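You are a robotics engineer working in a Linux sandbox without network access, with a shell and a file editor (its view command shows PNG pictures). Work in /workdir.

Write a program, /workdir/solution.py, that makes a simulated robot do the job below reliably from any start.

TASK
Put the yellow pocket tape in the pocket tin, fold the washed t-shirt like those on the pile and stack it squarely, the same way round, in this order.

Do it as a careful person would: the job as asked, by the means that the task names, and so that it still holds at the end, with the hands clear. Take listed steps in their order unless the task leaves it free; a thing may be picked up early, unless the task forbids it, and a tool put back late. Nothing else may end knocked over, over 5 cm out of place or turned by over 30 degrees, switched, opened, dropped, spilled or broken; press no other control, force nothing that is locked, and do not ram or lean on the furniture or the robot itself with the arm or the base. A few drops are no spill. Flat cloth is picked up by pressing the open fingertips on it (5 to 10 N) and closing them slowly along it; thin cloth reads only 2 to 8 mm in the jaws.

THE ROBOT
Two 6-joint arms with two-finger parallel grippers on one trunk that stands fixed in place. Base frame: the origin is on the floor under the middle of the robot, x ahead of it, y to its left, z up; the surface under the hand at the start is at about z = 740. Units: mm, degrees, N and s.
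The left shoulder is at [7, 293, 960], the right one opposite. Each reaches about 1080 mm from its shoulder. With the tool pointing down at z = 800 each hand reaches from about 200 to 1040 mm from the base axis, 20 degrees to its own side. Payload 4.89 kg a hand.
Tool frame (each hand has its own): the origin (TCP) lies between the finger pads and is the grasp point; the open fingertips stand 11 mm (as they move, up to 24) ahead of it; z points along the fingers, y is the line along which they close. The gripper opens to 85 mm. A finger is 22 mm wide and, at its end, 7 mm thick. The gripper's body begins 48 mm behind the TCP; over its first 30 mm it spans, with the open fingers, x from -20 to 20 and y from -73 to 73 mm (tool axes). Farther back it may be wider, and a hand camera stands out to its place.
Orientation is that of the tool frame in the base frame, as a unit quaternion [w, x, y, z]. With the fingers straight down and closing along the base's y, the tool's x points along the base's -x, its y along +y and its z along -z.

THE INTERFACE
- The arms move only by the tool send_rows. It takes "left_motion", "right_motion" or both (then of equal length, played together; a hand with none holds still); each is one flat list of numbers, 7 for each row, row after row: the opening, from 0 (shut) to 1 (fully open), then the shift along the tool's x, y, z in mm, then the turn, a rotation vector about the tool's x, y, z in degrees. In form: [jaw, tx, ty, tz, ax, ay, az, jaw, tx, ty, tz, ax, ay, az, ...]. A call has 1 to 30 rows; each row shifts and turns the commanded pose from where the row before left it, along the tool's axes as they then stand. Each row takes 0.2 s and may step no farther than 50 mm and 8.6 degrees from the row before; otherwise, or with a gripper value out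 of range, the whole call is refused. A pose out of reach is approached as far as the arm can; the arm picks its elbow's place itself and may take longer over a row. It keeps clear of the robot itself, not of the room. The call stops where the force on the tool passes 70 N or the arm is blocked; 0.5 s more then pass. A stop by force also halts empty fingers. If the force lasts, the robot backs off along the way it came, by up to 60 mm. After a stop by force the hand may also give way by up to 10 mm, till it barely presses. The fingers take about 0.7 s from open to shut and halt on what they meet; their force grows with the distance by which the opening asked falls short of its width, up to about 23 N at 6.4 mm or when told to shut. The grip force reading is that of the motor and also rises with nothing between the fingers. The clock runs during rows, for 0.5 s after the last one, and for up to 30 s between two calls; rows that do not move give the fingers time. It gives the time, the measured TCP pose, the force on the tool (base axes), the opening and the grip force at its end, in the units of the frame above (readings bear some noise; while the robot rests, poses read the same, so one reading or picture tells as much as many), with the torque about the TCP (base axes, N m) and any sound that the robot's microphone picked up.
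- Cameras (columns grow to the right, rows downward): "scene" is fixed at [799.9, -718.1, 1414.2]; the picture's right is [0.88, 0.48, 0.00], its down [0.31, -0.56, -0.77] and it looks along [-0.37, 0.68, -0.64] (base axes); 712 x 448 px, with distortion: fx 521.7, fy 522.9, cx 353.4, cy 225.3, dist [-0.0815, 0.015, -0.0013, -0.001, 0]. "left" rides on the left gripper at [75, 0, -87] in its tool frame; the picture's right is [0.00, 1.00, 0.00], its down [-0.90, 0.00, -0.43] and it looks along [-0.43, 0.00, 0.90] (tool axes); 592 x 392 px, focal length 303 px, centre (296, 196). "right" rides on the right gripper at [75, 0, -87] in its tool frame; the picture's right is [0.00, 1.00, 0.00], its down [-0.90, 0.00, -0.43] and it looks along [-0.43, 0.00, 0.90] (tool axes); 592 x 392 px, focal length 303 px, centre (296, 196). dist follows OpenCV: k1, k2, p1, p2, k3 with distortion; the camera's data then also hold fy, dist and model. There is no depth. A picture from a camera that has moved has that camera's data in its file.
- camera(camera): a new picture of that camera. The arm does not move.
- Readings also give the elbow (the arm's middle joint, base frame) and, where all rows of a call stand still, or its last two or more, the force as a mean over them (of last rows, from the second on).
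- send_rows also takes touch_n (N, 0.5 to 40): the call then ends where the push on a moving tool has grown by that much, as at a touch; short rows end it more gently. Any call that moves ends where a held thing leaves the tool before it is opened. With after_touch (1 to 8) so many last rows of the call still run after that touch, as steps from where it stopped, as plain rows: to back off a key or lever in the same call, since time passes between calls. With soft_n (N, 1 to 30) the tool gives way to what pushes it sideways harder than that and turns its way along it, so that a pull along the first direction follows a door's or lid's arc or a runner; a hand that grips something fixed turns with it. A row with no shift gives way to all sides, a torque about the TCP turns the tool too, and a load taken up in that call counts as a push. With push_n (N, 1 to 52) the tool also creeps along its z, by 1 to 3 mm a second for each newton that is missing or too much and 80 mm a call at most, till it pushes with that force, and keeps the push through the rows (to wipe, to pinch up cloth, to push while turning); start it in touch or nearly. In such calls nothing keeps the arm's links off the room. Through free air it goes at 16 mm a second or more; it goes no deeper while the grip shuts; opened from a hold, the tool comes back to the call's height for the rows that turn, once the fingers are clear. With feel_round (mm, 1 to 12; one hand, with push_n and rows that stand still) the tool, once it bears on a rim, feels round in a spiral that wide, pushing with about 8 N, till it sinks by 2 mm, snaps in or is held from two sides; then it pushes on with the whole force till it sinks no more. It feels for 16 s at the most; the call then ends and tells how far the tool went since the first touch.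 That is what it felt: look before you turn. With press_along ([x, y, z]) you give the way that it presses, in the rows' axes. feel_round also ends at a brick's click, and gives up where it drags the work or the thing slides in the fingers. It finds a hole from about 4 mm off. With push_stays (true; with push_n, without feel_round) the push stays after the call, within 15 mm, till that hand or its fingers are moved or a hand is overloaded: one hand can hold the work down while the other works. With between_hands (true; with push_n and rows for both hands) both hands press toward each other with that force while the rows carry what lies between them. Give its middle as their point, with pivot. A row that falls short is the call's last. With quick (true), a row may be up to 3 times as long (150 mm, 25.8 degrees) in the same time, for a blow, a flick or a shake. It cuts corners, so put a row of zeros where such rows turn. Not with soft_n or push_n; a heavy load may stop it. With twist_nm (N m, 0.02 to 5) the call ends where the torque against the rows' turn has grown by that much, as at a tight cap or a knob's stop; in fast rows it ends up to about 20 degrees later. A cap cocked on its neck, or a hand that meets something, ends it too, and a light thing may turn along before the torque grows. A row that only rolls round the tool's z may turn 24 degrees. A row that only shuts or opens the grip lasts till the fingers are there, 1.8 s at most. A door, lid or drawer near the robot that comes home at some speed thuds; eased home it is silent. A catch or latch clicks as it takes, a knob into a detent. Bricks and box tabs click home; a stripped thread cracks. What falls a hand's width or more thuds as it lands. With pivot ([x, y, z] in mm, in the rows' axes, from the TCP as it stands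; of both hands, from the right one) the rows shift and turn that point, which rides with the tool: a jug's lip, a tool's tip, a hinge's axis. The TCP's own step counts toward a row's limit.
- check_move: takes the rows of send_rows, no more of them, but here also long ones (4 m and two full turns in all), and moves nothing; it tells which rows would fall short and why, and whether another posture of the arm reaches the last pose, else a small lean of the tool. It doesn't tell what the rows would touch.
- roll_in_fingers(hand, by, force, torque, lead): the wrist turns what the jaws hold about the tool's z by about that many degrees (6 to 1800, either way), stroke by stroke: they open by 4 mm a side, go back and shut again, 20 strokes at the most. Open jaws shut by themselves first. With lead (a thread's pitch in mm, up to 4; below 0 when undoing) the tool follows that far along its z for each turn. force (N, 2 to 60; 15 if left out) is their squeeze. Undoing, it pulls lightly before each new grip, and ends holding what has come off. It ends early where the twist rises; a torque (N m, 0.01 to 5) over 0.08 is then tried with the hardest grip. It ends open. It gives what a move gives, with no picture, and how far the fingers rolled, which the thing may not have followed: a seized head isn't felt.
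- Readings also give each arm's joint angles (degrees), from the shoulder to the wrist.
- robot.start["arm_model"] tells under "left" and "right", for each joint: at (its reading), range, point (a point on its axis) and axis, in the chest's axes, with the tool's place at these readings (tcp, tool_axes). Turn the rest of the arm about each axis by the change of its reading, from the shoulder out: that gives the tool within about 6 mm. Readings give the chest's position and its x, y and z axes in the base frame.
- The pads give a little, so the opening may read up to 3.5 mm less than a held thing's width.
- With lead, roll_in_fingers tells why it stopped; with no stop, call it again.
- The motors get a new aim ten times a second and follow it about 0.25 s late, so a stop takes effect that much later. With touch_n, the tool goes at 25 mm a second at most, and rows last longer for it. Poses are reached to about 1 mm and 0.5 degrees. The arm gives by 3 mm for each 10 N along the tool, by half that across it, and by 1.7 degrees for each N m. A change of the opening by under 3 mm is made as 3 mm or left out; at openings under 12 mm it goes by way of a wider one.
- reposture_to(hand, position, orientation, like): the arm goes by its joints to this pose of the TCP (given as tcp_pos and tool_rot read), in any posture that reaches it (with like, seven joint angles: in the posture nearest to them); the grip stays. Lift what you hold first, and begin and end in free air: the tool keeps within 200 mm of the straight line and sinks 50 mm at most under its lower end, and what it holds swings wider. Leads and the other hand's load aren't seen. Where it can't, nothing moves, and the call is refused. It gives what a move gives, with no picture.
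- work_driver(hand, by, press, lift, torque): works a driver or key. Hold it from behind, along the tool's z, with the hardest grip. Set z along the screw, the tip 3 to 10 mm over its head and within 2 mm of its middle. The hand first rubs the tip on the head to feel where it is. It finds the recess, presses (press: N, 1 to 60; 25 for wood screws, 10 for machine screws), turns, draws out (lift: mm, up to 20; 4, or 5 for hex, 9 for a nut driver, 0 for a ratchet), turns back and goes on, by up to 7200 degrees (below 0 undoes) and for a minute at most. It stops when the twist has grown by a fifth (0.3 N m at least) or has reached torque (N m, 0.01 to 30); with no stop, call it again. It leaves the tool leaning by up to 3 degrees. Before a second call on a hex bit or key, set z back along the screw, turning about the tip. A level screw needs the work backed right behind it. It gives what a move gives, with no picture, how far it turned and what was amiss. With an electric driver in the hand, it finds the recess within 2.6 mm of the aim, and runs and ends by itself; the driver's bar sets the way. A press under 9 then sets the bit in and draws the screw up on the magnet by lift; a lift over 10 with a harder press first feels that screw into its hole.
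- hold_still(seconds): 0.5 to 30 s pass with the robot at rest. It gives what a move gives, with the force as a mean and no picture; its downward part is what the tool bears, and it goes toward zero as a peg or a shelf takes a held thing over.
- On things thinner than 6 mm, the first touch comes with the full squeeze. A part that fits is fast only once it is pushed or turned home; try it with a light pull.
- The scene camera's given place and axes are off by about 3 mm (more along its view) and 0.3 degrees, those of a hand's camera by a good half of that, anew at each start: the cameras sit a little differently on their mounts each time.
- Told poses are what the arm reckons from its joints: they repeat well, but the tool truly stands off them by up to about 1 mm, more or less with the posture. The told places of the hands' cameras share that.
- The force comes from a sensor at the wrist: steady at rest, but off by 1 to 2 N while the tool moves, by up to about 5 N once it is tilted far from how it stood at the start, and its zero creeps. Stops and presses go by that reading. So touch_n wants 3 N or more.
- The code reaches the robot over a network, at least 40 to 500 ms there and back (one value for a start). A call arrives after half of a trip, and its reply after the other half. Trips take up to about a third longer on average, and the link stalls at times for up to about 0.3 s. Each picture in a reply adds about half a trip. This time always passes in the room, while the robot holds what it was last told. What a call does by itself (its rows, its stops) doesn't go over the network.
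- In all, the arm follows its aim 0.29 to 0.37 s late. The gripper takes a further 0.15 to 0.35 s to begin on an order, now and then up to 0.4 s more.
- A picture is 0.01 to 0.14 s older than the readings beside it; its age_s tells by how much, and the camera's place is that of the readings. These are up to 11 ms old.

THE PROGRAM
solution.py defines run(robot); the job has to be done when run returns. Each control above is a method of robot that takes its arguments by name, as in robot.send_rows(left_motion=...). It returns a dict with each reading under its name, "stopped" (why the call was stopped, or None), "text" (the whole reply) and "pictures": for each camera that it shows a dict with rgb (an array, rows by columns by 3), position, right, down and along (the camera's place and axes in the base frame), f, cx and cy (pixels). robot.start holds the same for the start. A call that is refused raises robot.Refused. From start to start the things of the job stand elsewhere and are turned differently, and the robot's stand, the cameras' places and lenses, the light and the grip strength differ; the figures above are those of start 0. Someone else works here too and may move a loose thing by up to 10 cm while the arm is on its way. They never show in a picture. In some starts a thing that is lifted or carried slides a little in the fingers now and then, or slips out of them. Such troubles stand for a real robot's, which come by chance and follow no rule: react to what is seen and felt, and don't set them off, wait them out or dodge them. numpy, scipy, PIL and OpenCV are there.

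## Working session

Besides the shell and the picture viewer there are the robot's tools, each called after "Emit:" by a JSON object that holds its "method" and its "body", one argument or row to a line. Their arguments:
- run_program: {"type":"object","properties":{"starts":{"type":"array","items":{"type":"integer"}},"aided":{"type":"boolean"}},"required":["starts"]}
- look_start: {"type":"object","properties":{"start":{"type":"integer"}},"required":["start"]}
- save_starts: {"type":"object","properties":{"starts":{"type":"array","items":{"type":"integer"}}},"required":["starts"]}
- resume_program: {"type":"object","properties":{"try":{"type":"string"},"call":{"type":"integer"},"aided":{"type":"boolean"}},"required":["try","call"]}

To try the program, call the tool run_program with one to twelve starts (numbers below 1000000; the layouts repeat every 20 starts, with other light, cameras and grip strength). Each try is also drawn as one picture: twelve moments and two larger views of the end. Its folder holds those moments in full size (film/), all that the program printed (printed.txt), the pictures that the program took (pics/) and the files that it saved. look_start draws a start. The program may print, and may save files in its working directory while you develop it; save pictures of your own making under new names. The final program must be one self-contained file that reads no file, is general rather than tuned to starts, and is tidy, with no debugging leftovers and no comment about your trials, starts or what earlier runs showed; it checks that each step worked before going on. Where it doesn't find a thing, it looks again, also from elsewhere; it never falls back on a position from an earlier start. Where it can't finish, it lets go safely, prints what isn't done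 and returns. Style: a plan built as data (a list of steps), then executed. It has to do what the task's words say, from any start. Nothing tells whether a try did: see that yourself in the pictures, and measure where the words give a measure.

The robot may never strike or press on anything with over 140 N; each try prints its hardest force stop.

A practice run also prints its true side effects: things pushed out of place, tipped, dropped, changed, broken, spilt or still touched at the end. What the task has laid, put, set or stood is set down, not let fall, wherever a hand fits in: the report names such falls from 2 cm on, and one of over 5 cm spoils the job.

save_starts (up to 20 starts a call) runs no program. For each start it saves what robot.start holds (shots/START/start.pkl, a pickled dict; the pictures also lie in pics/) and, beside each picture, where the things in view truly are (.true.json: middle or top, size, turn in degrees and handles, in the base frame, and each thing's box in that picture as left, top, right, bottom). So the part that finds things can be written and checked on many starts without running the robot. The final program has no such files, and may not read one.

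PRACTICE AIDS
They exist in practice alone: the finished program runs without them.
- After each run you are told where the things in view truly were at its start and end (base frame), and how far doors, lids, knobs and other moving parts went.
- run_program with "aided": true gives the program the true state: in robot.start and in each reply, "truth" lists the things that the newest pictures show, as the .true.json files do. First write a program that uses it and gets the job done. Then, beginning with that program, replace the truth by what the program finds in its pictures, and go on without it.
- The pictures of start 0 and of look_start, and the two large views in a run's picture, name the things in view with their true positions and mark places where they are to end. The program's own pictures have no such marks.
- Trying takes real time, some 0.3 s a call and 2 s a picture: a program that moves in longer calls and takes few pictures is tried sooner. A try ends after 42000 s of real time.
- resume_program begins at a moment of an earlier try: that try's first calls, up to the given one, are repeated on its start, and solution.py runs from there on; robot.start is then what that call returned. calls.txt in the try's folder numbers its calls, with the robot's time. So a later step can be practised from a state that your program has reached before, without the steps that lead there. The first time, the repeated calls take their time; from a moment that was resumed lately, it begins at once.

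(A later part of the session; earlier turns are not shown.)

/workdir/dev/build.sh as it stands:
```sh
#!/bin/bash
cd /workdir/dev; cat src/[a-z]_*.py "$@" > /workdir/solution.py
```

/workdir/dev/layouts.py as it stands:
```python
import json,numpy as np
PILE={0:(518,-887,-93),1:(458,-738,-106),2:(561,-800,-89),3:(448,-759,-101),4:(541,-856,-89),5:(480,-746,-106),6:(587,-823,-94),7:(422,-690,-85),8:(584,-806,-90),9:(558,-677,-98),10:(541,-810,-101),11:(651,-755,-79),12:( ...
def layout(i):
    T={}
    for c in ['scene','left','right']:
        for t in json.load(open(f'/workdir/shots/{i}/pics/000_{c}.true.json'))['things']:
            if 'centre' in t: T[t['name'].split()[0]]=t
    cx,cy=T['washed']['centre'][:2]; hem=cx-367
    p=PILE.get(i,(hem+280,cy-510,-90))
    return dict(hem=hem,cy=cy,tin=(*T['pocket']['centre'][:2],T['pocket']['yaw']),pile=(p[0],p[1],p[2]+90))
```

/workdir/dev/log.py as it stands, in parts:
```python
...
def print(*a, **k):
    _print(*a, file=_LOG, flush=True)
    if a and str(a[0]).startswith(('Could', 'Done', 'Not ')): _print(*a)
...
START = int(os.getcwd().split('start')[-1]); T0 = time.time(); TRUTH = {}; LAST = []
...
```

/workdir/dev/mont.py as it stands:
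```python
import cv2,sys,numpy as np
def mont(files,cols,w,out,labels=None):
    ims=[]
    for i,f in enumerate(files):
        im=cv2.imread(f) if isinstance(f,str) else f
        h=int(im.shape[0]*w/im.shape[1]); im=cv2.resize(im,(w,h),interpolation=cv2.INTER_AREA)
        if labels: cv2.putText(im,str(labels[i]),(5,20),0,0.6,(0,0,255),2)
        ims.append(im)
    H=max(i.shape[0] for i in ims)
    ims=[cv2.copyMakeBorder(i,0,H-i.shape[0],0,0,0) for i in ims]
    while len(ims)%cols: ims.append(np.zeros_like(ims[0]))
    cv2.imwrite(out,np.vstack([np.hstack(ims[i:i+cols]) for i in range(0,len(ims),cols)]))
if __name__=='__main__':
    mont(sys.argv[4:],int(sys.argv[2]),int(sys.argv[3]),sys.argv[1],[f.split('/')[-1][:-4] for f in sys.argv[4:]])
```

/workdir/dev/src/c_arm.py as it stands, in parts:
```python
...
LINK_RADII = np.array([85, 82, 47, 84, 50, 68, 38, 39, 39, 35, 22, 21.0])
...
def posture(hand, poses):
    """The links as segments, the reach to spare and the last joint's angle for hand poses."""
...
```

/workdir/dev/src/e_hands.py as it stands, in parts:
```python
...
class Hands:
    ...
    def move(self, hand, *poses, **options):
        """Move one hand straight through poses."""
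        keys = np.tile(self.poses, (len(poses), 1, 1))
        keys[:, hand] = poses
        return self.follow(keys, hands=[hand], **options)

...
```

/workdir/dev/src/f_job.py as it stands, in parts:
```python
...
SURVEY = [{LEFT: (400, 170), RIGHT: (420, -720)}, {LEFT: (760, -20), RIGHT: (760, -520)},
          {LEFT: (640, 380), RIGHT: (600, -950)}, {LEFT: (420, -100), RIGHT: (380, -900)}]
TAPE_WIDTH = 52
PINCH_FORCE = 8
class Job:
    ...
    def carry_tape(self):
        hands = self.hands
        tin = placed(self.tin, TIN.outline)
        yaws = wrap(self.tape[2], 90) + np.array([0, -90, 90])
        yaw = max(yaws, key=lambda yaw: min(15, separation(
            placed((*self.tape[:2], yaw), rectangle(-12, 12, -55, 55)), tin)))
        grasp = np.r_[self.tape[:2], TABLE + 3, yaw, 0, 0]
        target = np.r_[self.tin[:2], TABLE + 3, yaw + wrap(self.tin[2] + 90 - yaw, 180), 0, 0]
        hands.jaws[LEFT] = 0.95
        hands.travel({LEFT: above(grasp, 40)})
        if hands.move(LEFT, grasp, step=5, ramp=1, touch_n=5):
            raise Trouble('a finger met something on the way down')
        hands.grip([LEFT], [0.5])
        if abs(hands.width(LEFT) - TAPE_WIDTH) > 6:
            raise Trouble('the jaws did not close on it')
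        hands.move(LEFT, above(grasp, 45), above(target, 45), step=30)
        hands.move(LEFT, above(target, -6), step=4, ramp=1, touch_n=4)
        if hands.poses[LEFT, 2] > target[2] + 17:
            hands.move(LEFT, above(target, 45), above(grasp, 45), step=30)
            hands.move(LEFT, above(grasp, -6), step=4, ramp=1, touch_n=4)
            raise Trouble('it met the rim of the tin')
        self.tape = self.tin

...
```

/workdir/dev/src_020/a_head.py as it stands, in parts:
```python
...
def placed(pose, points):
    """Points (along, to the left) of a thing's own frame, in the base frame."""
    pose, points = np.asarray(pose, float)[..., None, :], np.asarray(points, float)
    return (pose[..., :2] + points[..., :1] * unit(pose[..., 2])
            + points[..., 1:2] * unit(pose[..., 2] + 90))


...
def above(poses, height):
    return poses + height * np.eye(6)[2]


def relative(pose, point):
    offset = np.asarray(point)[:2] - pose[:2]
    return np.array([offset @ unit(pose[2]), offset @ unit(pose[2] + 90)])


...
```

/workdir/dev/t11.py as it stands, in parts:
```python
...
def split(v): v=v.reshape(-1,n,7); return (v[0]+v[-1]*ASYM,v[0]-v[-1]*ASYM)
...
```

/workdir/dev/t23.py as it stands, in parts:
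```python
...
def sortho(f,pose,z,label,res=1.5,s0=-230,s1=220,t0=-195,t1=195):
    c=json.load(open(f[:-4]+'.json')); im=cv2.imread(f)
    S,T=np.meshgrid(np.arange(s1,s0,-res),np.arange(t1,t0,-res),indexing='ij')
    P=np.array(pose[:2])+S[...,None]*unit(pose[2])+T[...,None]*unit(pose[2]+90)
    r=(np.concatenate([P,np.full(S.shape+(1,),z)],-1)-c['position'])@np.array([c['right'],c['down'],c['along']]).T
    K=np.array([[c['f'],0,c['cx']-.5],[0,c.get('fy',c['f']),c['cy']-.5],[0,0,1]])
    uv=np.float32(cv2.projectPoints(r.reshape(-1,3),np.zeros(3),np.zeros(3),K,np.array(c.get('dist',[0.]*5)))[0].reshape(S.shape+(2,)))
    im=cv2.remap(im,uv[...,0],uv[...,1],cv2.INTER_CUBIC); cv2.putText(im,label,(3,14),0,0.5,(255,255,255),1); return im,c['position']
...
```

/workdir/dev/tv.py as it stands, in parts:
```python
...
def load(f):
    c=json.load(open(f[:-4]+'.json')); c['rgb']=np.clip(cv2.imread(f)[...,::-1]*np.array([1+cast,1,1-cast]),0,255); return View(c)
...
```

View /workdir/dev/a.png

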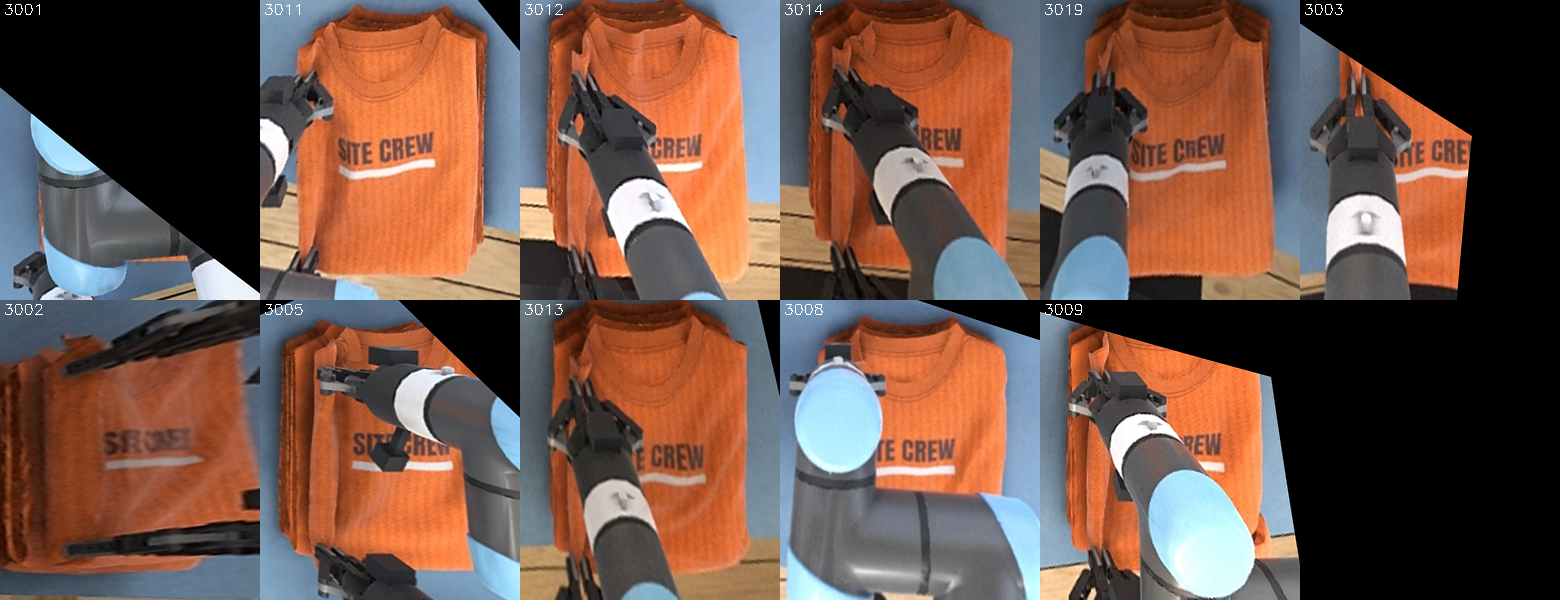

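```bash
cd /workdir/dev; cat > t24.py <<'E'
import sys,pickle,numpy as np,cv2,glob
from mont import mont
unit=lambda a:np.array([np.cos(np.radians(a)),np.sin(np.radians(a))])
cells=[]
for n in sys.argv[1:]:
    d=pickle.load(open(glob.glob(f'/workdir/runs/*_start{n}/stack.pkl')[-1],'rb')); c=d['side']; p=d['pose']
    P=np.r_[p[:2]-120*unit(p[2])-130*unit(p[2]+90),805]; r=np.array([c['right'],c['down'],c['along']])@(P-c['position']); u,v=(r[:2]/r[2]*c['f']+[c['cx'],c['cy']]).astype(int)
    im=cv2.getRectSubPix(np.array(c['rgb'])[...,::-1].copy(),(170,110),(float(u),float(v)))
    im=cv2.resize(im,None,fx=2.6,fy=2.6,interpolation=cv2.INTER_CUBIC); cv2.putText(im,n,(3,14),0,.5,(255,255,255)); cells.append(im)
mont(cells,3,cells[0].shape[1],'a.png')
E
python t24.py 3001 3012 3014 3003 3002 3005 3013 3008 3009
```

```text
(no output)
```

View /workdir/dev/a.png

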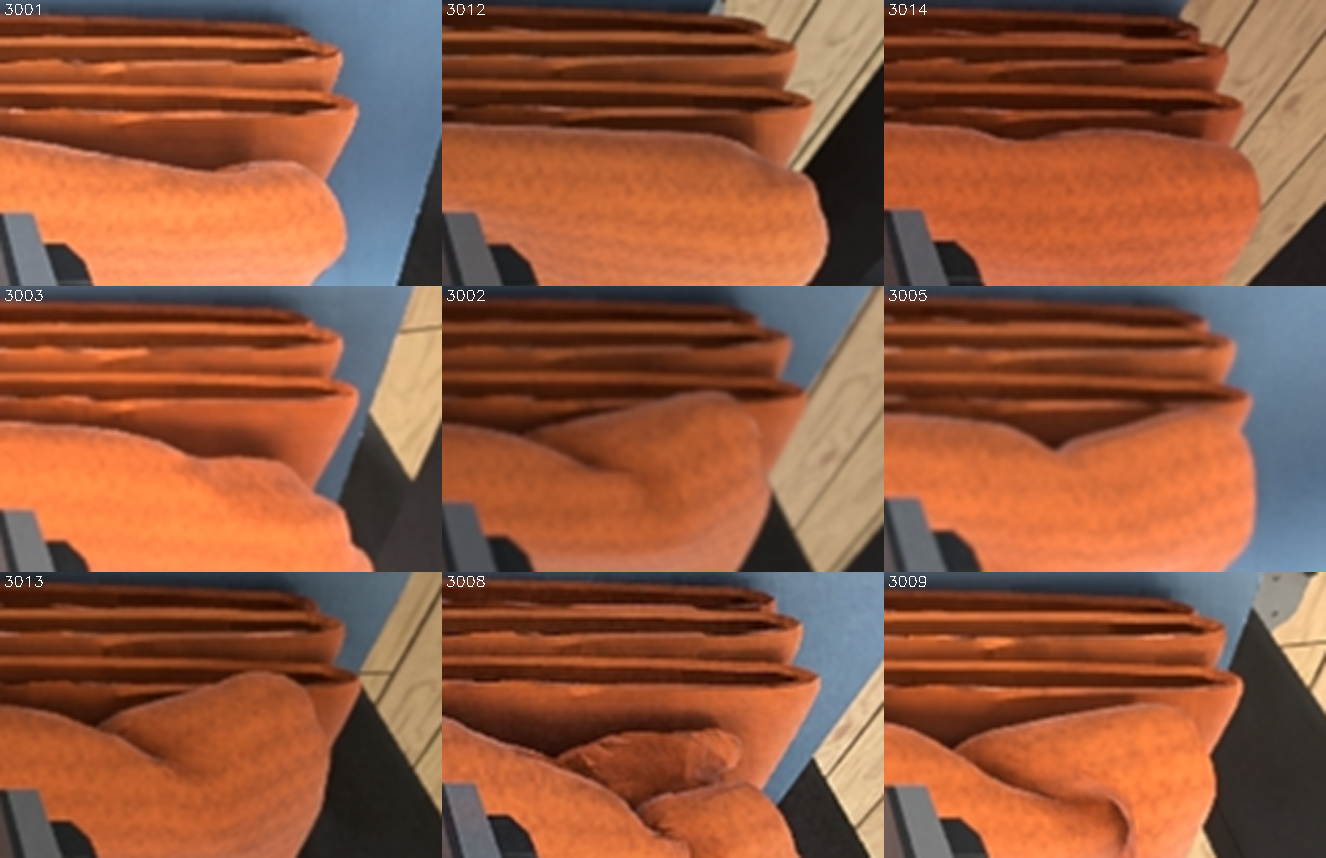

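```bash
cd /workdir/dev; cat > t25.py <<'E'
import sys,glob,json
exec(''.join(open(f'/workdir/dev/src/{f}.py').read() for f in ('a_head','b_vision','c_arm','d_plan')))
from layouts import layout
np.set_printoptions(linewidth=200,suppress=True,precision=0)
SP={0:(369,-499,-3),1:(495,-478,-16),2:(480,-421,1),3:(460,-461,-11),4:(419,-458,1),5:(543,-452,-16),6:(560,-440,-4),7:(399,-431,5),8:(550,-426,0),9:(526,-450,-8),10:(590,-412,-11),11:(530,-390,11),12:(408,-429,3),13:(520,-428,-3),14:(466,-430,4),15:(469,-410,6),16:(562,-420,-6),17:(592,-459,-13),18:(532,-436,1),19:(411,-409,21)}
out=[]
for f in glob.glob('/workdir/shots/*/pics/000_scene.json')+glob.glob('/workdir/runs/0[12]*/pics/000_scene.json'):
    n=int(f.split('/')[3].split('start')[-1]); c=json.load(open(f)); p=np.array(SP[n%20],float); eye=np.array(c['position'])
    P=np.c_[placed(p,[(-185,-150),(-60,-150),(-185,-80)]),[810]*3]; r=(P-eye)@np.array([c['right'],c['down'],c['along']]).T; uv=r[:,:2]/r[:,2:]*c['f']+[c['cx'],c['cy']]
    if (uv<5).any() or (uv>[707,443]).any(): continue
    links=posture(RIGHT,np.r_[placed(p,[(111,112)])[0],818,p[2],0,0][None])[0]
    rays=np.stack([P,0*P+eye],1)[None]; R0=LINK_RADII.copy()
    pts=(P[:,None]+np.linspace(0,1,60)[:,None]*(eye-P)[:,None]).reshape(-1,3); L=links[0,:,None,0]+np.linspace(0,1,30)[:,None]*np.diff(links[0],axis=1)
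    gap=(np.linalg.norm(pts[:,None,None]-L,axis=-1).min((0,2))-LINK_RADII).min()
    d=eye-P[0]; rel=relative(p,eye)-(-185,-150)
    if gap>0: out.append((np.degrees(np.arctan2(-rel[1],d[2])),n,np.linalg.norm(d)/c['f'],gap,rel))
for o in sorted({o[1]:o for o in out}.values(),reverse=True)[:20]: print('%d L%d side %.0f mm/px %.1f gap %.0f'%(o[1],o[1]%20,o[0],o[2],o[3]),o[4])
E
python t25.py
```

```text
19 L19 side 20 mm/px 2.0 gap 135 [ 550. -330.]
5399 L19 side 8 mm/px 2.1 gap 82 [ 577. -142.]
3011 L11 side 5 mm/px 2.2 gap 52 [786. -74.]
1984 L4 side -1 mm/px 2.3 gap 26 [826.  21.]
2 L2 side -3 mm/px 2.2 gap 1 [647.  55.]
3019 L19 side -7 mm/px 2.5 gap 61 [1047.  114.]
1991 L11 side -12 mm/px 2.1 gap 16 [686. 143.]
6000 L0 side -13 mm/px 2.4 gap 31 [964. 202.]
6294 L14 side -14 mm/px 2.5 gap 36 [1091.  229.]
5168 L8 side -18 mm/px 2.4 gap 29 [1017.  264.]
6378 L18 side -19 mm/px 2.1 gap 15 [718. 216.]
13 L13 side -23 mm/px 2.3 gap 36 [1003.  311.]
8 L8 side -26 mm/px 2.1 gap 1 [655. 309.]
12 L12 side -28 mm/px 2.4 gap 26 [793. 347.]
6147 L7 side -29 mm/px 2.3 gap 17 [799. 412.]
3013 L13 side -30 mm/px 2.5 gap 18 [991. 482.]
5084 L4 side -30 mm/px 2.7 gap 4 [1037.  573.]
5252 L12 side -30 mm/px 2.7 gap 28 [1091.  514.]
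6231 L11 side -34 mm/px 2.8 gap 8 [1116.  601.]
1999 L19 side -36 mm/px 2.3 gap 6 [921. 512.]
```

```bash
cd /workdir/runs; for d in 022_*; do echo $d $(tail -1 $d/log.txt >/dev/null; grep -oE "^ *[0-9.]+ \( *[0-9]+\)" $d/log.txt | tail -1) $(stat -c %y $d/log.txt | cut -c12-19); done; grep -E "^ *[0-9.]+ \(" 022_start3011/log.txt | cut -c1-150 | head -60
```

```text
022_start3000 42.1 ( 150) 23:52:32
022_start3001 209.2 (3423) 00:47:07
022_start3002 238.7 (3702) 00:51:42
022_start3003 193.0 (3356) 00:46:48
022_start3005 208.5 (3414) 00:47:43
022_start3008 246.4 (3743) 00:52:27
022_start3009 222.5 (3633) 00:50:37
022_start3011 234.6 (3616) 00:51:07
022_start3012 202.5 (3185) 00:43:54
022_start3013 220.3 (3415) 00:47:44
022_start3014 208.4 (3593) 00:49:56
022_start3019 211.2 (3338) 00:46:25
  3.4 (   9) travel<look<survey                       | [ 451  171 1136    0  -12    0] F[0 0 1] w85.2 | [ 470 -720 1136    0  -12    0] F[0 0 0] w85.
  6.9 (  20) travel<look<survey                       | [ 731   30 1150    0   -1   -7] F[0 0 0] w85.2 | [ 780 -515 1139    0   -8   -1] F[0 0 0] w85.
 12.0 (  39) travel<look<find<tape_in_tin<put_tape    | [694 298 995  58  -6 -10] F[0 0 0] w85.2 | [ 451 -680  999    0    0    0] F[0 0 0] w85.2 
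 17.6 (  55) travel<look<find<tape_in_tin<put_tape    | [534 120 896 -76  -3  11] F[0 0 1] w85.2 | [ 451 -680 1001    0    0    0] F[0 0 0] w85.2 
 22.2 (  70) travel<carry_tape<put_tape               | [517 167 783  15  -1   0] F[0 0 1] w81.2 | [ 451 -680 1001    0    0    0] F[0 0 0] w85.2 
 24.8 (  78) move<carry_tape<put_tape                 | [519 166 742  15   0   0] F[0 0 0] w81.2 
 26.6 (  83) grip<carry_tape<put_tape                 | [519 166 742  15   0   0] F[0 0 1] w52.0 
 28.7 (  91) move<carry_tape<put_tape                 | [624 231 788  46   0   0] F[0 0 0] w42.4 stopped in row 7 (left hand): the held thing left the
 30.3 (  95) grip<put_tape                            | [624 231 788  46   0   0] F[0 0 0] w66.4 
 31.9 ( 100) withdraw<put_tape                        | [624 231 848  46   0   0] F[0 0 0] w66.4 | [ 451 -680 1000    0    0    0] F[0 0 0] w85.2 
 34.1 ( 106) travel<look<find<tape_in_tin<put_tape    | [691 297 996  58  -7 -10] F[-1  0  0] w66.4 | [ 450 -680 1001    0    0    0] F[0 0 0] w85.2 
 39.7 ( 122) travel<look<find<tape_in_tin<put_tape    | [533 119 896 -75  -3  12] F[0 0 1] w66.4 | [ 450 -680 1001    0    0    0] F[0 0 0] w85.2 
 44.7 ( 137) travel<carry_tape<put_tape               | [560 190 782  31   0   0] F[0 1 1] w81.2 | [ 450 -680 1001    0    0    0] F[0 0 0] w85.2 
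 47.0 ( 143) move<carry_tape<put_tape                 | [559 190 744  31   0   0] F[0 0 1] w81.2 
 48.6 ( 149) grip<carry_tape<put_tape                 | [559 190 744  31   0   0] F[0 0 0] w52.0 
 50.8 ( 156) move<carry_tape<put_tape                 | [663 254 789  58   1   0] F[ 0  0 -1] w52.0 
 54.0 ( 167) move<carry_tape<put_tape                 | [663 254 747  58   0   0] F[0 0 1] w52.0 stopped in row 12 (left hand): the force on the tool 
 55.6 ( 173) grip<put_tape                            | [663 254 747  58   0   0] F[0 0 1] w66.4 
 57.2 ( 177) withdraw<put_tape                        | [663 254 808  58   0   0] F[0 0 0] w66.4 | [ 450 -680 1001    0    0    0] F[0 0 0] w85.2 
 59.4 ( 185) travel<look<find<tape_in_tin<put_tape    | [691 297 995  58  -6 -10] F[-1 -1  0] w66.4 | [ 450 -680 1000    0    0    0] F[0 0 0] w85.2 
 61.9 ( 196) travel<look<find<tape_in_tin<put_tape    | [690 296 896  58  -7 -10] F[-1  0  0] w66.4 | [ 450 -680 1000    0    0    0] F[0 0 0] w85.2 
 66.9 ( 210) travel<look<find<fold_across             | [ 450  330 1000    0    0    0] F[0 0 0] w66.4 | [ 730 -211 1183    0   -4    2] F[0 0 0] w85.
 78.4 ( 251) travel<approach<fold<fold_across         | [728  26 892  90   0   4] F[0 1 1] w42.4 | [ 728 -400  891   90    0   -2] F[0 0 0] w42.4 
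 80.6 ( 261) pinch<fold<fold_across                   | [728  28 775  90   0   4] F[0 0 1] w42.4 | [ 728 -403  775   90    0   -2] F[0 0 0] w42.4 
 82.0 ( 278) pinch<fold<fold_across                   | [728  27 746  90   0   4] F[0 0 1] w42.4 | [ 727 -403  745   90    0   -2] F[0 0 0] w42.4 
 90.2 ( 834) grip<pinch<fold<fold_across              | [729  27 743  90   0   4] F[ 0 -1  8] w3.6 | [ 728 -403  743   90    0   -2] F[-2  0  8] w4.4 
 94.1 (1014) fold<fold_across                         | [ 729   26 1135   90    8   12] F[ 0 -1  0] w3.6 | [ 728 -403 1136   90    4   -4] F[ 0  1 -1]
 98.6 (1185) fold<fold_across                         | [ 843 -252 1112    2   39  -31] F[-2  2 -3] w3.6 | [ 414 -269 1110    2   -3  -11] F[ 1  0 -1]
107.2 (1441) fold<fold_across                         | [831 149 753   2   6 -22] F[0 0 1] w3.6 | [401 133 752   2  -3 -22] F[0 0 0] w4.4 
109.0 (1480) grip<release<fold<fold_across            | [831 149 753   2   6 -22] F[ 0  0 -1] w33.5 | [401 133 752   2  -3 -22] F[-1  0  0] w34.4 
110.6 (1491) withdraw<release<fold<fold_across        | [827 162 810   2   6 -22] F[ 0  0 -1] w33.5 | [402 146 809   2  -3 -22] F[-1  0  0] w34.4 
113.0 (1497) fold<fold_across                         | [838 -72 945   2  23 -26] F[ 0  1 -2] w33.5 | [408 -88 944   2  -2 -15] F[0 0 0] w34.4 
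117.1 (1509) travel<look<find<see_folded              | [450 331 998   0   0   0] F[0 0 0] w33.5 | [ 620   29 1155   92    0  -12] F[-1  0  0] w34.4 
124.1 (1527) travel<look<find<see_pile<fetch_pile     | [ 450  330 1001    0    0    0] F[0 0 0] w33.5 | [ 650 -798 1155  -78   -1   11] F[ 1  0 -1] w
127.6 (1537) travel<slide_pile<fetch_pile             | [ 450  330 1000    0    0    0] F[0 0 0] w33.5 | [ 718 -926  855  -78    0    0] F[0 0 0] w85.
129.2 (1540) move<slide_pile<fetch_pile               | [ 717 -926  808  -78    0    0] F[0 0 0] w85.2 
132.9 (1548) move<slide_pile<fetch_pile               | [ 717 -926  735  -78    0    0] F[0 0 0] w85.2 
134.6 (1555) move<slide_pile<fetch_pile               | [ 712 -903  734  -78    0    0] F[ 0 -2 -1] w85.2 
139.6 (1593) move<slide_pile<fetch_pile               | [ 543 -549  734  -78    0    0] F[ 1 -2 -1] w85.2 
140.7 (1598) move<slide_pile<fetch_pile               | [ 548 -570  734  -78    0    0] F[0 0 0] w85.2 
144.0 (1607) travel<look<find<see_pile<slide_pile<fetch_pi | [ 450  330 1000    0    0    0] F[0 0 0] w33.5 | [ 496 -451 1156  -78   -2   12] F[ 1  0 
150.8 (1626) travel<look<find<see_folded<fold_onto_pile | [ 450  331 1000    0    0    0] F[0 0 1] w33.5 | [ 621   34 1157   92    0  -12] F[0 0 0] w8
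158.9 (1648) travel<approach<fold<fold_onto_pile      | [751 135 894 -88   0  -2] F[0 0 0] w59.6 | [ 760 -123  894  -88    0    3] F[0 0 0] w59.2 
161.2 (1658) pinch<fold<fold_onto_pile                | [753 136 778 -88   0  -2] F[0 0 1] w59.6 | [ 759 -125  778  -88    0    3] F[0 0 0] w59.2 
162.8 (1686) pinch<fold<fold_onto_pile                | [751 136 747 -88   0  -2] F[0 0 1] w60.0 | [ 760 -125  748  -88    0    3] F[0 0 0] w59.2 
172.0 (2360) grip<pinch<fold<fold_onto_pile           | [753 135 745 -88   1  -2] F[ 1 -1  7] w8.0 | [ 760 -124  746  -88    0    3] F[ 0 -1  8] w8.0 
176.2 (2568) fold<fold_onto_pile                      | [ 655  132 1239  -88   -6   -3] F[ 0 -1  0] w8.0 | [ 660 -124 1239  -88   -1   -3] F[ 0  0 -1]
181.4 (2803) fold<fold_onto_pile                      | [ 329 -353 1305   13    3  -29] F[ 0  0 -2] w7.6 | [ 582 -297 1304   12   11   -1] F[0 0 0] w6
189.0 (3178) fold<fold_onto_pile                      | [ 323 -323  819   12    3   -1] F[ 1 -1  1] w7.2 | [ 575 -265  818   13   -4    1] F[0 0 0] w6
190.8 (3297) grip<release<fold<fold_onto_pile         | [ 323 -323  818   13    3   -1] F[1 0 1] w34.4 | [ 575 -265  818   13   -4    1] F[ 0  0 -1] w
192.4 (3356) withdraw<release<fold<fold_onto_pile     | [ 321 -322  878   12    3   -1] F[1 0 0] w34.4 | [ 578 -266  878   13   -4    1] F[ 0  0 -1] w
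194.4 (3361) fold<fold_onto_pile                      | [ 369 -484  970   12   14  -20] F[ 0  0 -1] w34.4 | [ 622 -428  980   12    0   -2] F[0 0 0] w
199.8 (3376) travel<look<find<check_stack             | [451 329 999   0   0   0] F[0 0 0] w34.4 | [ 503 -447 1155  -78   -3   12] F[ 1  0 -1] w34.4 
206.8 (3395) travel<sideviews                         | [452 330 999   0   0   0] F[ 0 -1  0] w34.4 | [ 538 -615  921  103   -5   19] F[1 0 0] w34.4 
213.6 (3416) travel<slide_pile<return_pile            | [ 449  330 1000    0    0    0] F[0 0 0] w34.4 | [ 429 -230  855  -78    2  -10] F[0 0 0] w85.
215.2 (3420) move<slide_pile<return_pile              | [ 427 -230  808  -78    2   -9] F[0 0 0] w85.2 
219.0 (3430) move<slide_pile<return_pile              | [ 427 -230  734  -78    2   -9] F[0 0 0] w85.2 
220.4 (3435) move<slide_pile<return_pile              | [ 433 -253  734  -78    2  -10] F[0 0 0] w85.2 
225.6 (3581) move<slide_pile<return_pile              | [ 611 -608  734  -77    2  -10] F[-2  3  0] w85.2 
226.8 (3596) move<slide_pile<return_pile              | [ 604 -586  734  -77    2  -10] F[0 0 0] w85.2 
```

```bash
cd /workdir/dev; python - <<'E'
def sub(f,a,b,n=1):
    s=open('src/'+f).read(); assert s.count(a)==n,(f,a,s.count(a)); open('src/'+f,'w').write(s.replace(a,b))
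sub('f_job.py',"""          {LEFT: (640, 380), RIGHT: (600, -950)}, {LEFT: (420, -100), RIGHT: (380, -900)}]
""","""          {LEFT: (640, 380), RIGHT: (600, -950)}, {LEFT: (420, -100), RIGHT: (380, -900)},
          {LEFT: (600, 120), RIGHT: (520, -620)}, {LEFT: (480, 300), RIGHT: (720, -780)}]
""")
sub('f_job.py',"hands.move(LEFT, above(grasp, 45), above(target, 45), step=30)","hands.move(LEFT, above(grasp, 40), above(target, 40), step=30)")
sub('f_job.py',"hands.move(LEFT, above(target, 45), above(grasp, 45), step=30)","hands.move(LEFT, above(target, 40), above(grasp, 40), step=30)")
E
cat > var.py <<'E'
def variant(t0, f_end, f_turn, rise=12, shear=15, low=(69, 34), back=(55, 38), step=47, s=-19, span=260):
    Lr = 219 + t0; a = -(Lr - f_end + 25) / 2 + 2; end = a + Lr - f_end - 4; z = Lr + 9 - f_turn; t = z - Lr - 17 + a + f_end - 7; top = Lr + 152
    return SIDE_FOLDS._replace(lift=[(498, t0, 4, 0, 0, 0), (498, t0 - 100, top, 0, 0, 0)], span=span,
        lay=[(s, t + top - z - 18, top, 0, 0, 0), (s + shear, t, z, 0, rise, 0), (s + shear, t + back[0], z - back[1], 0, rise, 0), (s, end - low[0], low[1], 0, 0, 0), (s, end, 18, 0, 0, 0)],
        moves=[(1, 40, 0), (2, 35, 1.5), (6, step, 0)])
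E
cat > x9.py <<'E'
LABEL = 'BDEG'[START // 20 % 4]
SIDE_FOLDS = dict(B=variant(134, 90, 86), D=variant(138, 104, 78), E=variant(148, 118, 114), G=variant(134, 98, 94, rise=-15, shear=0))[LABEL]
print(LABEL, SIDE_FOLDS.lay)
E
python - <<'E'
exec(''.join(open(f'/workdir/dev/src/{f}.py').read() for f in ('a_head','b_vision','c_arm','d_plan'))+open('/workdir/dev/var.py').read())
for v in (variant(132,104,100),variant(134, 90, 86),variant(138, 104, 78),variant(148, 118, 114)): print(v.lay)
E
./build.sh log.py var.py x9.py
```

```text
[(-19, 80.0, 503, 0, 0, 0), (-4, -145.0, 260, 0, 12, 0), (-4, -90.0, 222, 0, 12, 0), (-19, 40.0, 34, 0, 0, 0), (-19, 109.0, 18, 0, 0, 0)]
[(-19, 58.0, 505, 0, 0, 0), (-4, -153.0, 276, 0, 12, 0), (-4, -98.0, 238, 0, 12, 0), (-19, 48.0, 34, 0, 0, 0), (-19, 117.0, 18, 0, 0, 0)]
[(-19, 77.0, 509, 0, 0, 0), (-4, -126.0, 288, 0, 12, 0), (-4, -71.0, 250, 0, 12, 0), (-19, 43.0, 34, 0, 0, 0), (-19, 112.0, 18, 0, 0, 0)]
[(-19, 93.0, 519, 0, 0, 0), (-4, -146.0, 262, 0, 12, 0), (-4, -91.0, 224, 0, 12, 0), (-19, 41.0, 34, 0, 0, 0), (-19, 110.0, 18, 0, 0, 0)]
```

Emit:
{"method": "run_program", "body": {
  "starts": [4009,4013,4000,4029,4033,4024,4049,4053,4047,4069,4073,4078]
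}}

```text
start 4009: the program ran to its end; ended at 225 s after 86 calls; force stops 0; side effects: none; picture: runs/025_start4009/film.png
truly, at the start (base frame, mm): yellow pocket tape middle [428.0, 325.0, 753.0], turned -164.0 degrees; pocket tin top [513.0, 186.0, 743.0], turned -107.0 degrees; washed orange crew t-shirt middle [705.0, -140.0, 742.0], its own corners (two of the hem, then the upper outer ends) [[338.0, 109.0, 742.0], [338.0, -389.0, 742.0], [887.0, -502.0, 741.0], [887.0, 222.0, 741.0]], the middle of its top edge [1018.0, -140.0, 742.0], 100% lying open; pocket tin middle [513.0, 186.0, 754.0], turned -17.0 degrees
truly, at the end (base frame, mm): yellow pocket tape middle [512.0, 181.0, 757.0], turned -107.0 degrees; pocket tin top [513.0, 186.0, 743.0], turned -107.0 degrees; washed orange crew t-shirt middle [546.0, -670.0, 810.0], its own corners (two of the hem, then the upper outer ends) [[696.0, -643.0, 800.0], [694.0, -736.0, 800.0], [582.0, -628.0, 800.0], [594.0, -713.0, 811.0]], the middle of its top edge [724.0, -682.0, 800.0], 29% lying open; folded orange crew t-shirt middle [557.0, -665.0, 789.0], turned -98.0 degrees; folded orange crew t-shirt middle [566.0, -677.0, 769.0], turned -97.0 degrees; folded orange crew t-shirt middle [571.0, -677.0, 749.0], turned -99.0 degrees; pocket tin middle [513.0, 186.0, 754.0], turned -17.0 degrees
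Done.

start 4013: the program ran to its end; ended at 233 s after 86 calls; force stops 0; side effects: none; picture: runs/025_start4013/film.png
truly, at the start (base frame, mm): yellow pocket tape middle [366.0, 325.0, 753.0], turned 96.0 degrees; pocket tin top [565.0, 200.0, 743.0], turned -81.0 degrees; washed orange crew t-shirt middle [705.0, -140.0, 742.0], its own corners (two of the hem, then the upper outer ends) [[338.0, 109.0, 742.0], [338.0, -389.0, 742.0], [887.0, -502.0, 741.0], [887.0, 222.0, 741.0]], the middle of its top edge [1018.0, -140.0, 742.0], 100% lying open; pocket tin middle [565.0, 200.0, 754.0], turned 9.0 degrees; folded orange crew t-shirt middle [511.0, -608.0, 789.0], turned -93.0 degrees
truly, at the end (base frame, mm): yellow pocket tape middle [566.0, 202.0, 757.0], turned 8.0 degrees; pocket tin top [565.0, 200.0, 743.0], turned -81.0 degrees; washed orange crew t-shirt middle [502.0, -603.0, 811.0], its own corners (two of the hem, then the upper outer ends) [[657.0, -570.0, 800.0], [651.0, -655.0, 800.0], [542.0, -560.0, 800.0], [556.0, -647.0, 808.0]], the middle of its top edge [679.0, -599.0, 801.0], 28% lying open; folded orange crew t-shirt middle [512.0, -601.0, 789.0], turned -93.0 degrees; folded orange crew t-shirt middle [522.0, -607.0, 769.0], turned -91.0 degrees; pocket tin middle [565.0, 200.0, 754.0], turned 9.0 degrees
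Done.

start 4000: the program ran to its end; ended at 232 s after 90 calls; force stops 0; side effects: none; picture: runs/025_start4000/film.png
truly, at the start (base frame, mm): yellow pocket tape middle [393.0, -2.0, 753.0], turned -92.0 degrees; pocket tin top [586.0, 75.0, 743.0], turned -58.0 degrees; washed orange crew t-shirt middle [605.0, -340.0, 742.0], its own corners (two of the hem, then the upper outer ends) [[238.0, -91.0, 742.0], [238.0, -589.0, 742.0], [788.0, -702.0, 741.0], [787.0, 22.0, 741.0]], the middle of its top edge [919.0, -340.0, 742.0], 100% lying open; pocket tin middle [586.0, 75.0, 754.0], turned 32.0 degrees
truly, at the end (base frame, mm): yellow pocket tape middle [587.0, 70.0, 757.0], turned -148.0 degrees; pocket tin top [586.0, 75.0, 743.0], turned -58.0 degrees; washed orange crew t-shirt middle [486.0, -881.0, 810.0], its own corners (two of the hem, then the upper outer ends) [[630.0, -849.0, 800.0], [634.0, -932.0, 800.0], [515.0, -845.0, 800.0], [545.0, -921.0, 805.0]], the middle of its top edge [670.0, -880.0, 800.0], 29% lying open; folded orange crew t-shirt middle [505.0, -878.0, 789.0], turned -95.0 degrees; folded orange crew t-shirt middle [515.0, -888.0, 769.0], turned -94.0 degrees; folded orange crew t-shirt middle [521.0, -890.0, 749.0], turned -95.0 degrees; pocket tin middle [586.0, 75.0, 754.0], turned 32.0 degrees
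Done.

start 4029: the program ran to its end; ended at 205 s after 86 calls; force stops 0; side effects: none; picture: runs/025_start4029/film.png
truly, at the start (base frame, mm): yellow pocket tape middle [428.0, 325.0, 753.0], turned -164.0 degrees; pocket tin top [513.0, 186.0, 743.0], turned -107.0 degrees; washed orange crew t-shirt middle [705.0, -140.0, 742.0], its own corners (two of the hem, then the upper outer ends) [[338.0, 109.0, 742.0], [338.0, -389.0, 742.0], [887.0, -502.0, 741.0], [887.0, 222.0, 741.0]], the middle of its top edge [1018.0, -140.0, 742.0], 100% lying open; pocket tin middle [513.0, 186.0, 754.0], turned -17.0 degrees
truly, at the end (base frame, mm): yellow pocket tape middle [513.0, 185.0, 757.0], turned -108.0 degrees; pocket tin top [513.0, 186.0, 743.0], turned -107.0 degrees; washed orange crew t-shirt middle [550.0, -670.0, 811.0], its own corners (two of the hem, then the upper outer ends) [[703.0, -639.0, 800.0], [692.0, -723.0, 800.0], [594.0, -616.0, 800.0], [608.0, -709.0, 812.0]], the middle of its top edge [728.0, -687.0, 806.0], 28% lying open; folded orange crew t-shirt middle [562.0, -671.0, 789.0], turned -98.0 degrees; folded orange crew t-shirt middle [570.0, -685.0, 769.0], turned -97.0 degrees; folded orange crew t-shirt middle [575.0, -684.0, 749.0], turned -99.0 degrees; pocket tin middle [513.0, 186.0, 754.0], turned -17.0 degrees
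Done.

start 4033: the program ran to its end; ended at 205 s after 86 calls; force stops 0; side effects: none; picture: runs/025_start4033/film.png
truly, at the start (base frame, mm): yellow pocket tape middle [366.0, 325.0, 753.0], turned 96.0 degrees; pocket tin top [565.0, 200.0, 743.0], turned -81.0 degrees; washed orange crew t-shirt middle [705.0, -140.0, 742.0], its own corners (two of the hem, then the upper outer ends) [[338.0, 109.0, 742.0], [338.0, -389.0, 742.0], [887.0, -502.0, 741.0], [887.0, 222.0, 741.0]], the middle of its top edge [1018.0, -140.0, 742.0], 100% lying open; pocket tin middle [565.0, 200.0, 754.0], turned 9.0 degrees; folded orange crew t-shirt middle [511.0, -608.0, 789.0], turned -93.0 degrees
truly, at the end (base frame, mm): yellow pocket tape middle [567.0, 201.0, 757.0], turned 8.0 degrees; pocket tin top [565.0, 200.0, 743.0], turned -81.0 degrees; washed orange crew t-shirt middle [507.0, -604.0, 811.0], its own corners (two of the hem, then the upper outer ends) [[650.0, -577.0, 800.0], [652.0, -652.0, 800.0], [552.0, -552.0, 800.0], [556.0, -604.0, 804.0]], the middle of its top edge [685.0, -609.0, 808.0], 28% lying open; folded orange crew t-shirt middle [516.0, -604.0, 789.0], turned -93.0 degrees; folded orange crew t-shirt middle [526.0, -611.0, 769.0], turned -92.0 degrees; folded orange crew t-shirt middle [531.0, -611.0, 749.0], turned -94.0 degrees; pocket tin middle [565.0, 200.0, 754.0], turned 9.0 degrees
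Done.

start 4024: the program ran to its end; ended at 240 s after 88 calls; force stops 0; side effects: none; picture: runs/025_start4024/film.png
truly, at the start (base frame, mm): yellow pocket tape middle [400.0, 119.0, 753.0], turned 66.0 degrees; pocket tin top [659.0, 160.0, 743.0], turned -73.0 degrees; washed orange crew t-shirt middle [705.0, -290.0, 742.0], its own corners (two of the hem, then the upper outer ends) [[338.0, -41.0, 742.0], [338.0, -539.0, 742.0], [888.0, -652.0, 741.0], [887.0, 72.0, 741.0]], the middle of its top edge [1019.0, -290.0, 742.0], 100% lying open; pocket tin middle [659.0, 160.0, 754.0], turned 17.0 degrees
truly, at the end (base frame, mm): yellow pocket tape middle [659.0, 157.0, 757.0], turned 18.0 degrees; pocket tin top [659.0, 160.0, 743.0], turned -73.0 degrees; washed orange crew t-shirt middle [525.0, -852.0, 811.0], its own corners (two of the hem, then the upper outer ends) [[661.0, -805.0, 801.0], [685.0, -892.0, 800.0], [574.0, -805.0, 800.0], [579.0, -868.0, 803.0]], the middle of its top edge [701.0, -836.0, 800.0], 29% lying open; folded orange crew t-shirt middle [538.0, -849.0, 789.0], turned -89.0 degrees; folded orange crew t-shirt middle [548.0, -851.0, 769.0], turned -88.0 degrees; folded orange crew t-shirt middle [554.0, -852.0, 749.0], turned -90.0 degrees; pocket tin middle [659.0, 160.0, 754.0], turned 17.0 degrees
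Done.

start 4049: the program ran to its end; ended at 212 s after 86 calls; force stops 0; side effects: none; picture: runs/025_start4049/film.png
truly, at the start (base frame, mm): yellow pocket tape middle [428.0, 325.0, 753.0], turned -164.0 degrees; pocket tin top [513.0, 186.0, 743.0], turned -107.0 degrees; washed orange crew t-shirt middle [705.0, -140.0, 742.0], its own corners (two of the hem, then the upper outer ends) [[338.0, 109.0, 742.0], [338.0, -389.0, 742.0], [887.0, -502.0, 741.0], [887.0, 222.0, 741.0]], the middle of its top edge [1018.0, -140.0, 742.0], 100% lying open; pocket tin middle [513.0, 186.0, 754.0], turned -17.0 degrees
truly, at the end (base frame, mm): yellow pocket tape middle [513.0, 188.0, 757.0], turned -108.0 degrees; pocket tin top [513.0, 186.0, 743.0], turned -107.0 degrees; washed orange crew t-shirt middle [548.0, -669.0, 812.0], its own corners (two of the hem, then the upper outer ends) [[704.0, -642.0, 800.0], [693.0, -703.0, 800.0], [596.0, -600.0, 800.0], [594.0, -709.0, 822.0]], the middle of its top edge [722.0, -702.0, 802.0], 27% lying open; folded orange crew t-shirt middle [559.0, -670.0, 789.0], turned -97.0 degrees; folded orange crew t-shirt middle [568.0, -680.0, 769.0], turned -96.0 degrees; folded orange crew t-shirt middle [573.0, -684.0, 749.0], turned -98.0 degrees; pocket tin middle [513.0, 186.0, 754.0], turned -17.0 degrees
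Done.

start 4053: the program ran to its end; ended at 209 s after 86 calls; force stops 0; side effects: none; picture: runs/025_start4053/film.png
truly, at the start (base frame, mm): yellow pocket tape middle [366.0, 325.0, 753.0], turned 96.0 degrees; pocket tin top [565.0, 200.0, 743.0], turned -81.0 degrees; washed orange crew t-shirt middle [705.0, -140.0, 742.0], its own corners (two of the hem, then the upper outer ends) [[338.0, 109.0, 742.0], [338.0, -389.0, 742.0], [887.0, -502.0, 741.0], [887.0, 222.0, 741.0]], the middle of its top edge [1018.0, -140.0, 742.0], 100% lying open; pocket tin middle [565.0, 200.0, 754.0], turned 9.0 degrees
truly, at the end (base frame, mm): yellow pocket tape middle [568.0, 203.0, 757.0], turned 9.0 degrees; pocket tin top [565.0, 200.0, 743.0], turned -81.0 degrees; washed orange crew t-shirt middle [506.0, -602.0, 811.0], its own corners (two of the hem, then the upper outer ends) [[653.0, -565.0, 800.0], [657.0, -622.0, 800.0], [559.0, -535.0, 800.0], [555.0, -612.0, 814.0]], the middle of its top edge [685.0, -607.0, 800.0], 28% lying open; folded orange crew t-shirt middle [515.0, -601.0, 789.0], turned -92.0 degrees; folded orange crew t-shirt middle [526.0, -605.0, 769.0], turned -91.0 degrees; pocket tin middle [565.0, 200.0, 754.0], turned 9.0 degrees
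Done.

start 4047: the program ran to its end; ended at 206 s after 86 calls; force stops 0; side effects: none; picture: runs/025_start4047/film.png
truly, at the start (base frame, mm): yellow pocket tape middle [269.0, 177.0, 753.0], turned 36.0 degrees; pocket tin top [487.0, 229.0, 743.0], turned -126.0 degrees; washed orange crew t-shirt middle [605.0, -190.0, 742.0], its own corners (two of the hem, then the upper outer ends) [[238.0, 59.0, 742.0], [238.0, -439.0, 742.0], [787.0, -552.0, 741.0], [787.0, 172.0, 741.0]], the middle of its top edge [918.0, -190.0, 742.0], 100% lying open; pocket tin middle [487.0, 229.0, 754.0], turned -36.0 degrees
truly, at the end (base frame, mm): yellow pocket tape middle [487.0, 229.0, 757.0], turned 54.0 degrees; pocket tin top [487.0, 229.0, 743.0], turned -126.0 degrees; washed orange crew t-shirt middle [411.0, -680.0, 812.0], its own corners (two of the hem, then the upper outer ends) [[552.0, -625.0, 800.0], [559.0, -666.0, 800.0], [451.0, -610.0, 800.0], [465.0, -706.0, 808.0]], the middle of its top edge [590.0, -659.0, 800.0], 27% lying open; folded orange crew t-shirt middle [422.0, -679.0, 789.0], turned -85.0 degrees; folded orange crew t-shirt middle [431.0, -674.0, 769.0], turned -83.0 degrees; folded orange crew t-shirt middle [434.0, -677.0, 749.0], turned -85.0 degrees; pocket tin middle [487.0, 229.0, 754.0], turned -36.0 degrees
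Done.

start 4069: the program ran to its end; ended at 205 s after 86 calls; force stops 0; side effects: none; picture: runs/025_start4069/film.png
truly, at the start (base frame, mm): yellow pocket tape middle [428.0, 325.0, 753.0], turned -164.0 degrees; pocket tin top [513.0, 186.0, 743.0], turned -107.0 degrees; washed orange crew t-shirt middle [705.0, -140.0, 742.0], its own corners (two of the hem, then the upper outer ends) [[338.0, 109.0, 742.0], [338.0, -389.0, 742.0], [887.0, -502.0, 741.0], [887.0, 222.0, 741.0]], the middle of its top edge [1018.0, -140.0, 742.0], 100% lying open; pocket tin middle [513.0, 186.0, 754.0], turned -17.0 degrees
truly, at the end (base frame, mm): yellow pocket tape middle [512.0, 188.0, 757.0], turned -107.0 degrees; pocket tin top [513.0, 186.0, 743.0], turned -107.0 degrees; washed orange crew t-shirt middle [536.0, -671.0, 812.0], its own corners (two of the hem, then the upper outer ends) [[700.0, -655.0, 800.0], [658.0, -717.0, 800.0], [591.0, -634.0, 800.0], [574.0, -731.0, 809.0]], the middle of its top edge [713.0, -682.0, 801.0], 28% lying open; folded orange crew t-shirt middle [560.0, -670.0, 789.0], turned -97.0 degrees; folded orange crew t-shirt middle [569.0, -683.0, 769.0], turned -96.0 degrees; folded orange crew t-shirt middle [575.0, -683.0, 749.0], turned -99.0 degrees; pocket tin middle [513.0, 186.0, 754.0], turned -17.0 degrees
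Done.

start 4073: the program ran to its end; ended at 207 s after 86 calls; force stops 0; side effects: none; picture: runs/025_start4073/film.png
truly, at the start (base frame, mm): yellow pocket tape middle [366.0, 325.0, 753.0], turned 96.0 degrees; pocket tin top [565.0, 200.0, 743.0], turned -81.0 degrees; washed orange crew t-shirt middle [705.0, -140.0, 742.0], its own corners (two of the hem, then the upper outer ends) [[338.0, 109.0, 742.0], [338.0, -389.0, 742.0], [887.0, -502.0, 741.0], [887.0, 222.0, 741.0]], the middle of its top edge [1018.0, -140.0, 742.0], 100% lying open; pocket tin middle [565.0, 200.0, 754.0], turned 9.0 degrees
truly, at the end (base frame, mm): yellow pocket tape middle [566.0, 201.0, 757.0], turned 9.0 degrees; pocket tin top [565.0, 200.0, 743.0], turned -81.0 degrees; washed orange crew t-shirt middle [492.0, -606.0, 811.0], its own corners (two of the hem, then the upper outer ends) [[663.0, -555.0, 800.0], [630.0, -629.0, 800.0], [520.0, -547.0, 801.0], [530.0, -666.0, 810.0]], the middle of its top edge [669.0, -609.0, 801.0], 27% lying open; folded orange crew t-shirt middle [516.0, -599.0, 789.0], turned -92.0 degrees; folded orange crew t-shirt middle [526.0, -603.0, 769.0], turned -90.0 degrees; folded orange crew t-shirt middle [532.0, -606.0, 749.0], turned -93.0 degrees; pocket tin middle [565.0, 200.0, 754.0], turned 9.0 degrees
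Done.

start 4078: the program ran to its end; ended at 212 s after 86 calls; force stops 0; side effects: none; picture: runs/025_start4078/film.png
truly, at the start (base frame, mm): yellow pocket tape middle [368.0, 263.0, 753.0], turned -159.0 degrees; pocket tin top [567.0, 154.0, 743.0], turned -72.0 degrees; washed orange crew t-shirt middle [705.0, -190.0, 742.0], its own corners (two of the hem, then the upper outer ends) [[338.0, 59.0, 742.0], [338.0, -439.0, 742.0], [887.0, -552.0, 741.0], [887.0, 172.0, 741.0]], the middle of its top edge [1018.0, -190.0, 742.0], 100% lying open; pocket tin middle [567.0, 154.0, 754.0], turned 18.0 degrees
truly, at the end (base frame, mm): yellow pocket tape middle [565.0, 157.0, 757.0], turned -72.0 degrees; pocket tin top [567.0, 154.0, 743.0], turned -72.0 degrees; washed orange crew t-shirt middle [584.0, -770.0, 811.0], its own corners (two of the hem, then the upper outer ends) [[739.0, -736.0, 800.0], [709.0, -796.0, 800.0], [622.0, -717.0, 800.0], [634.0, -787.0, 815.0]], the middle of its top edge [768.0, -772.0, 800.0], 28% lying open; folded orange crew t-shirt middle [609.0, -767.0, 789.0], turned -90.0 degrees; folded orange crew t-shirt middle [618.0, -769.0, 769.0], turned -88.0 degrees; folded orange crew t-shirt middle [624.0, -770.0, 749.0], turned -90.0 degrees; pocket tin middle [567.0, 154.0, 754.0], turned 18.0 degrees
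Done.
```

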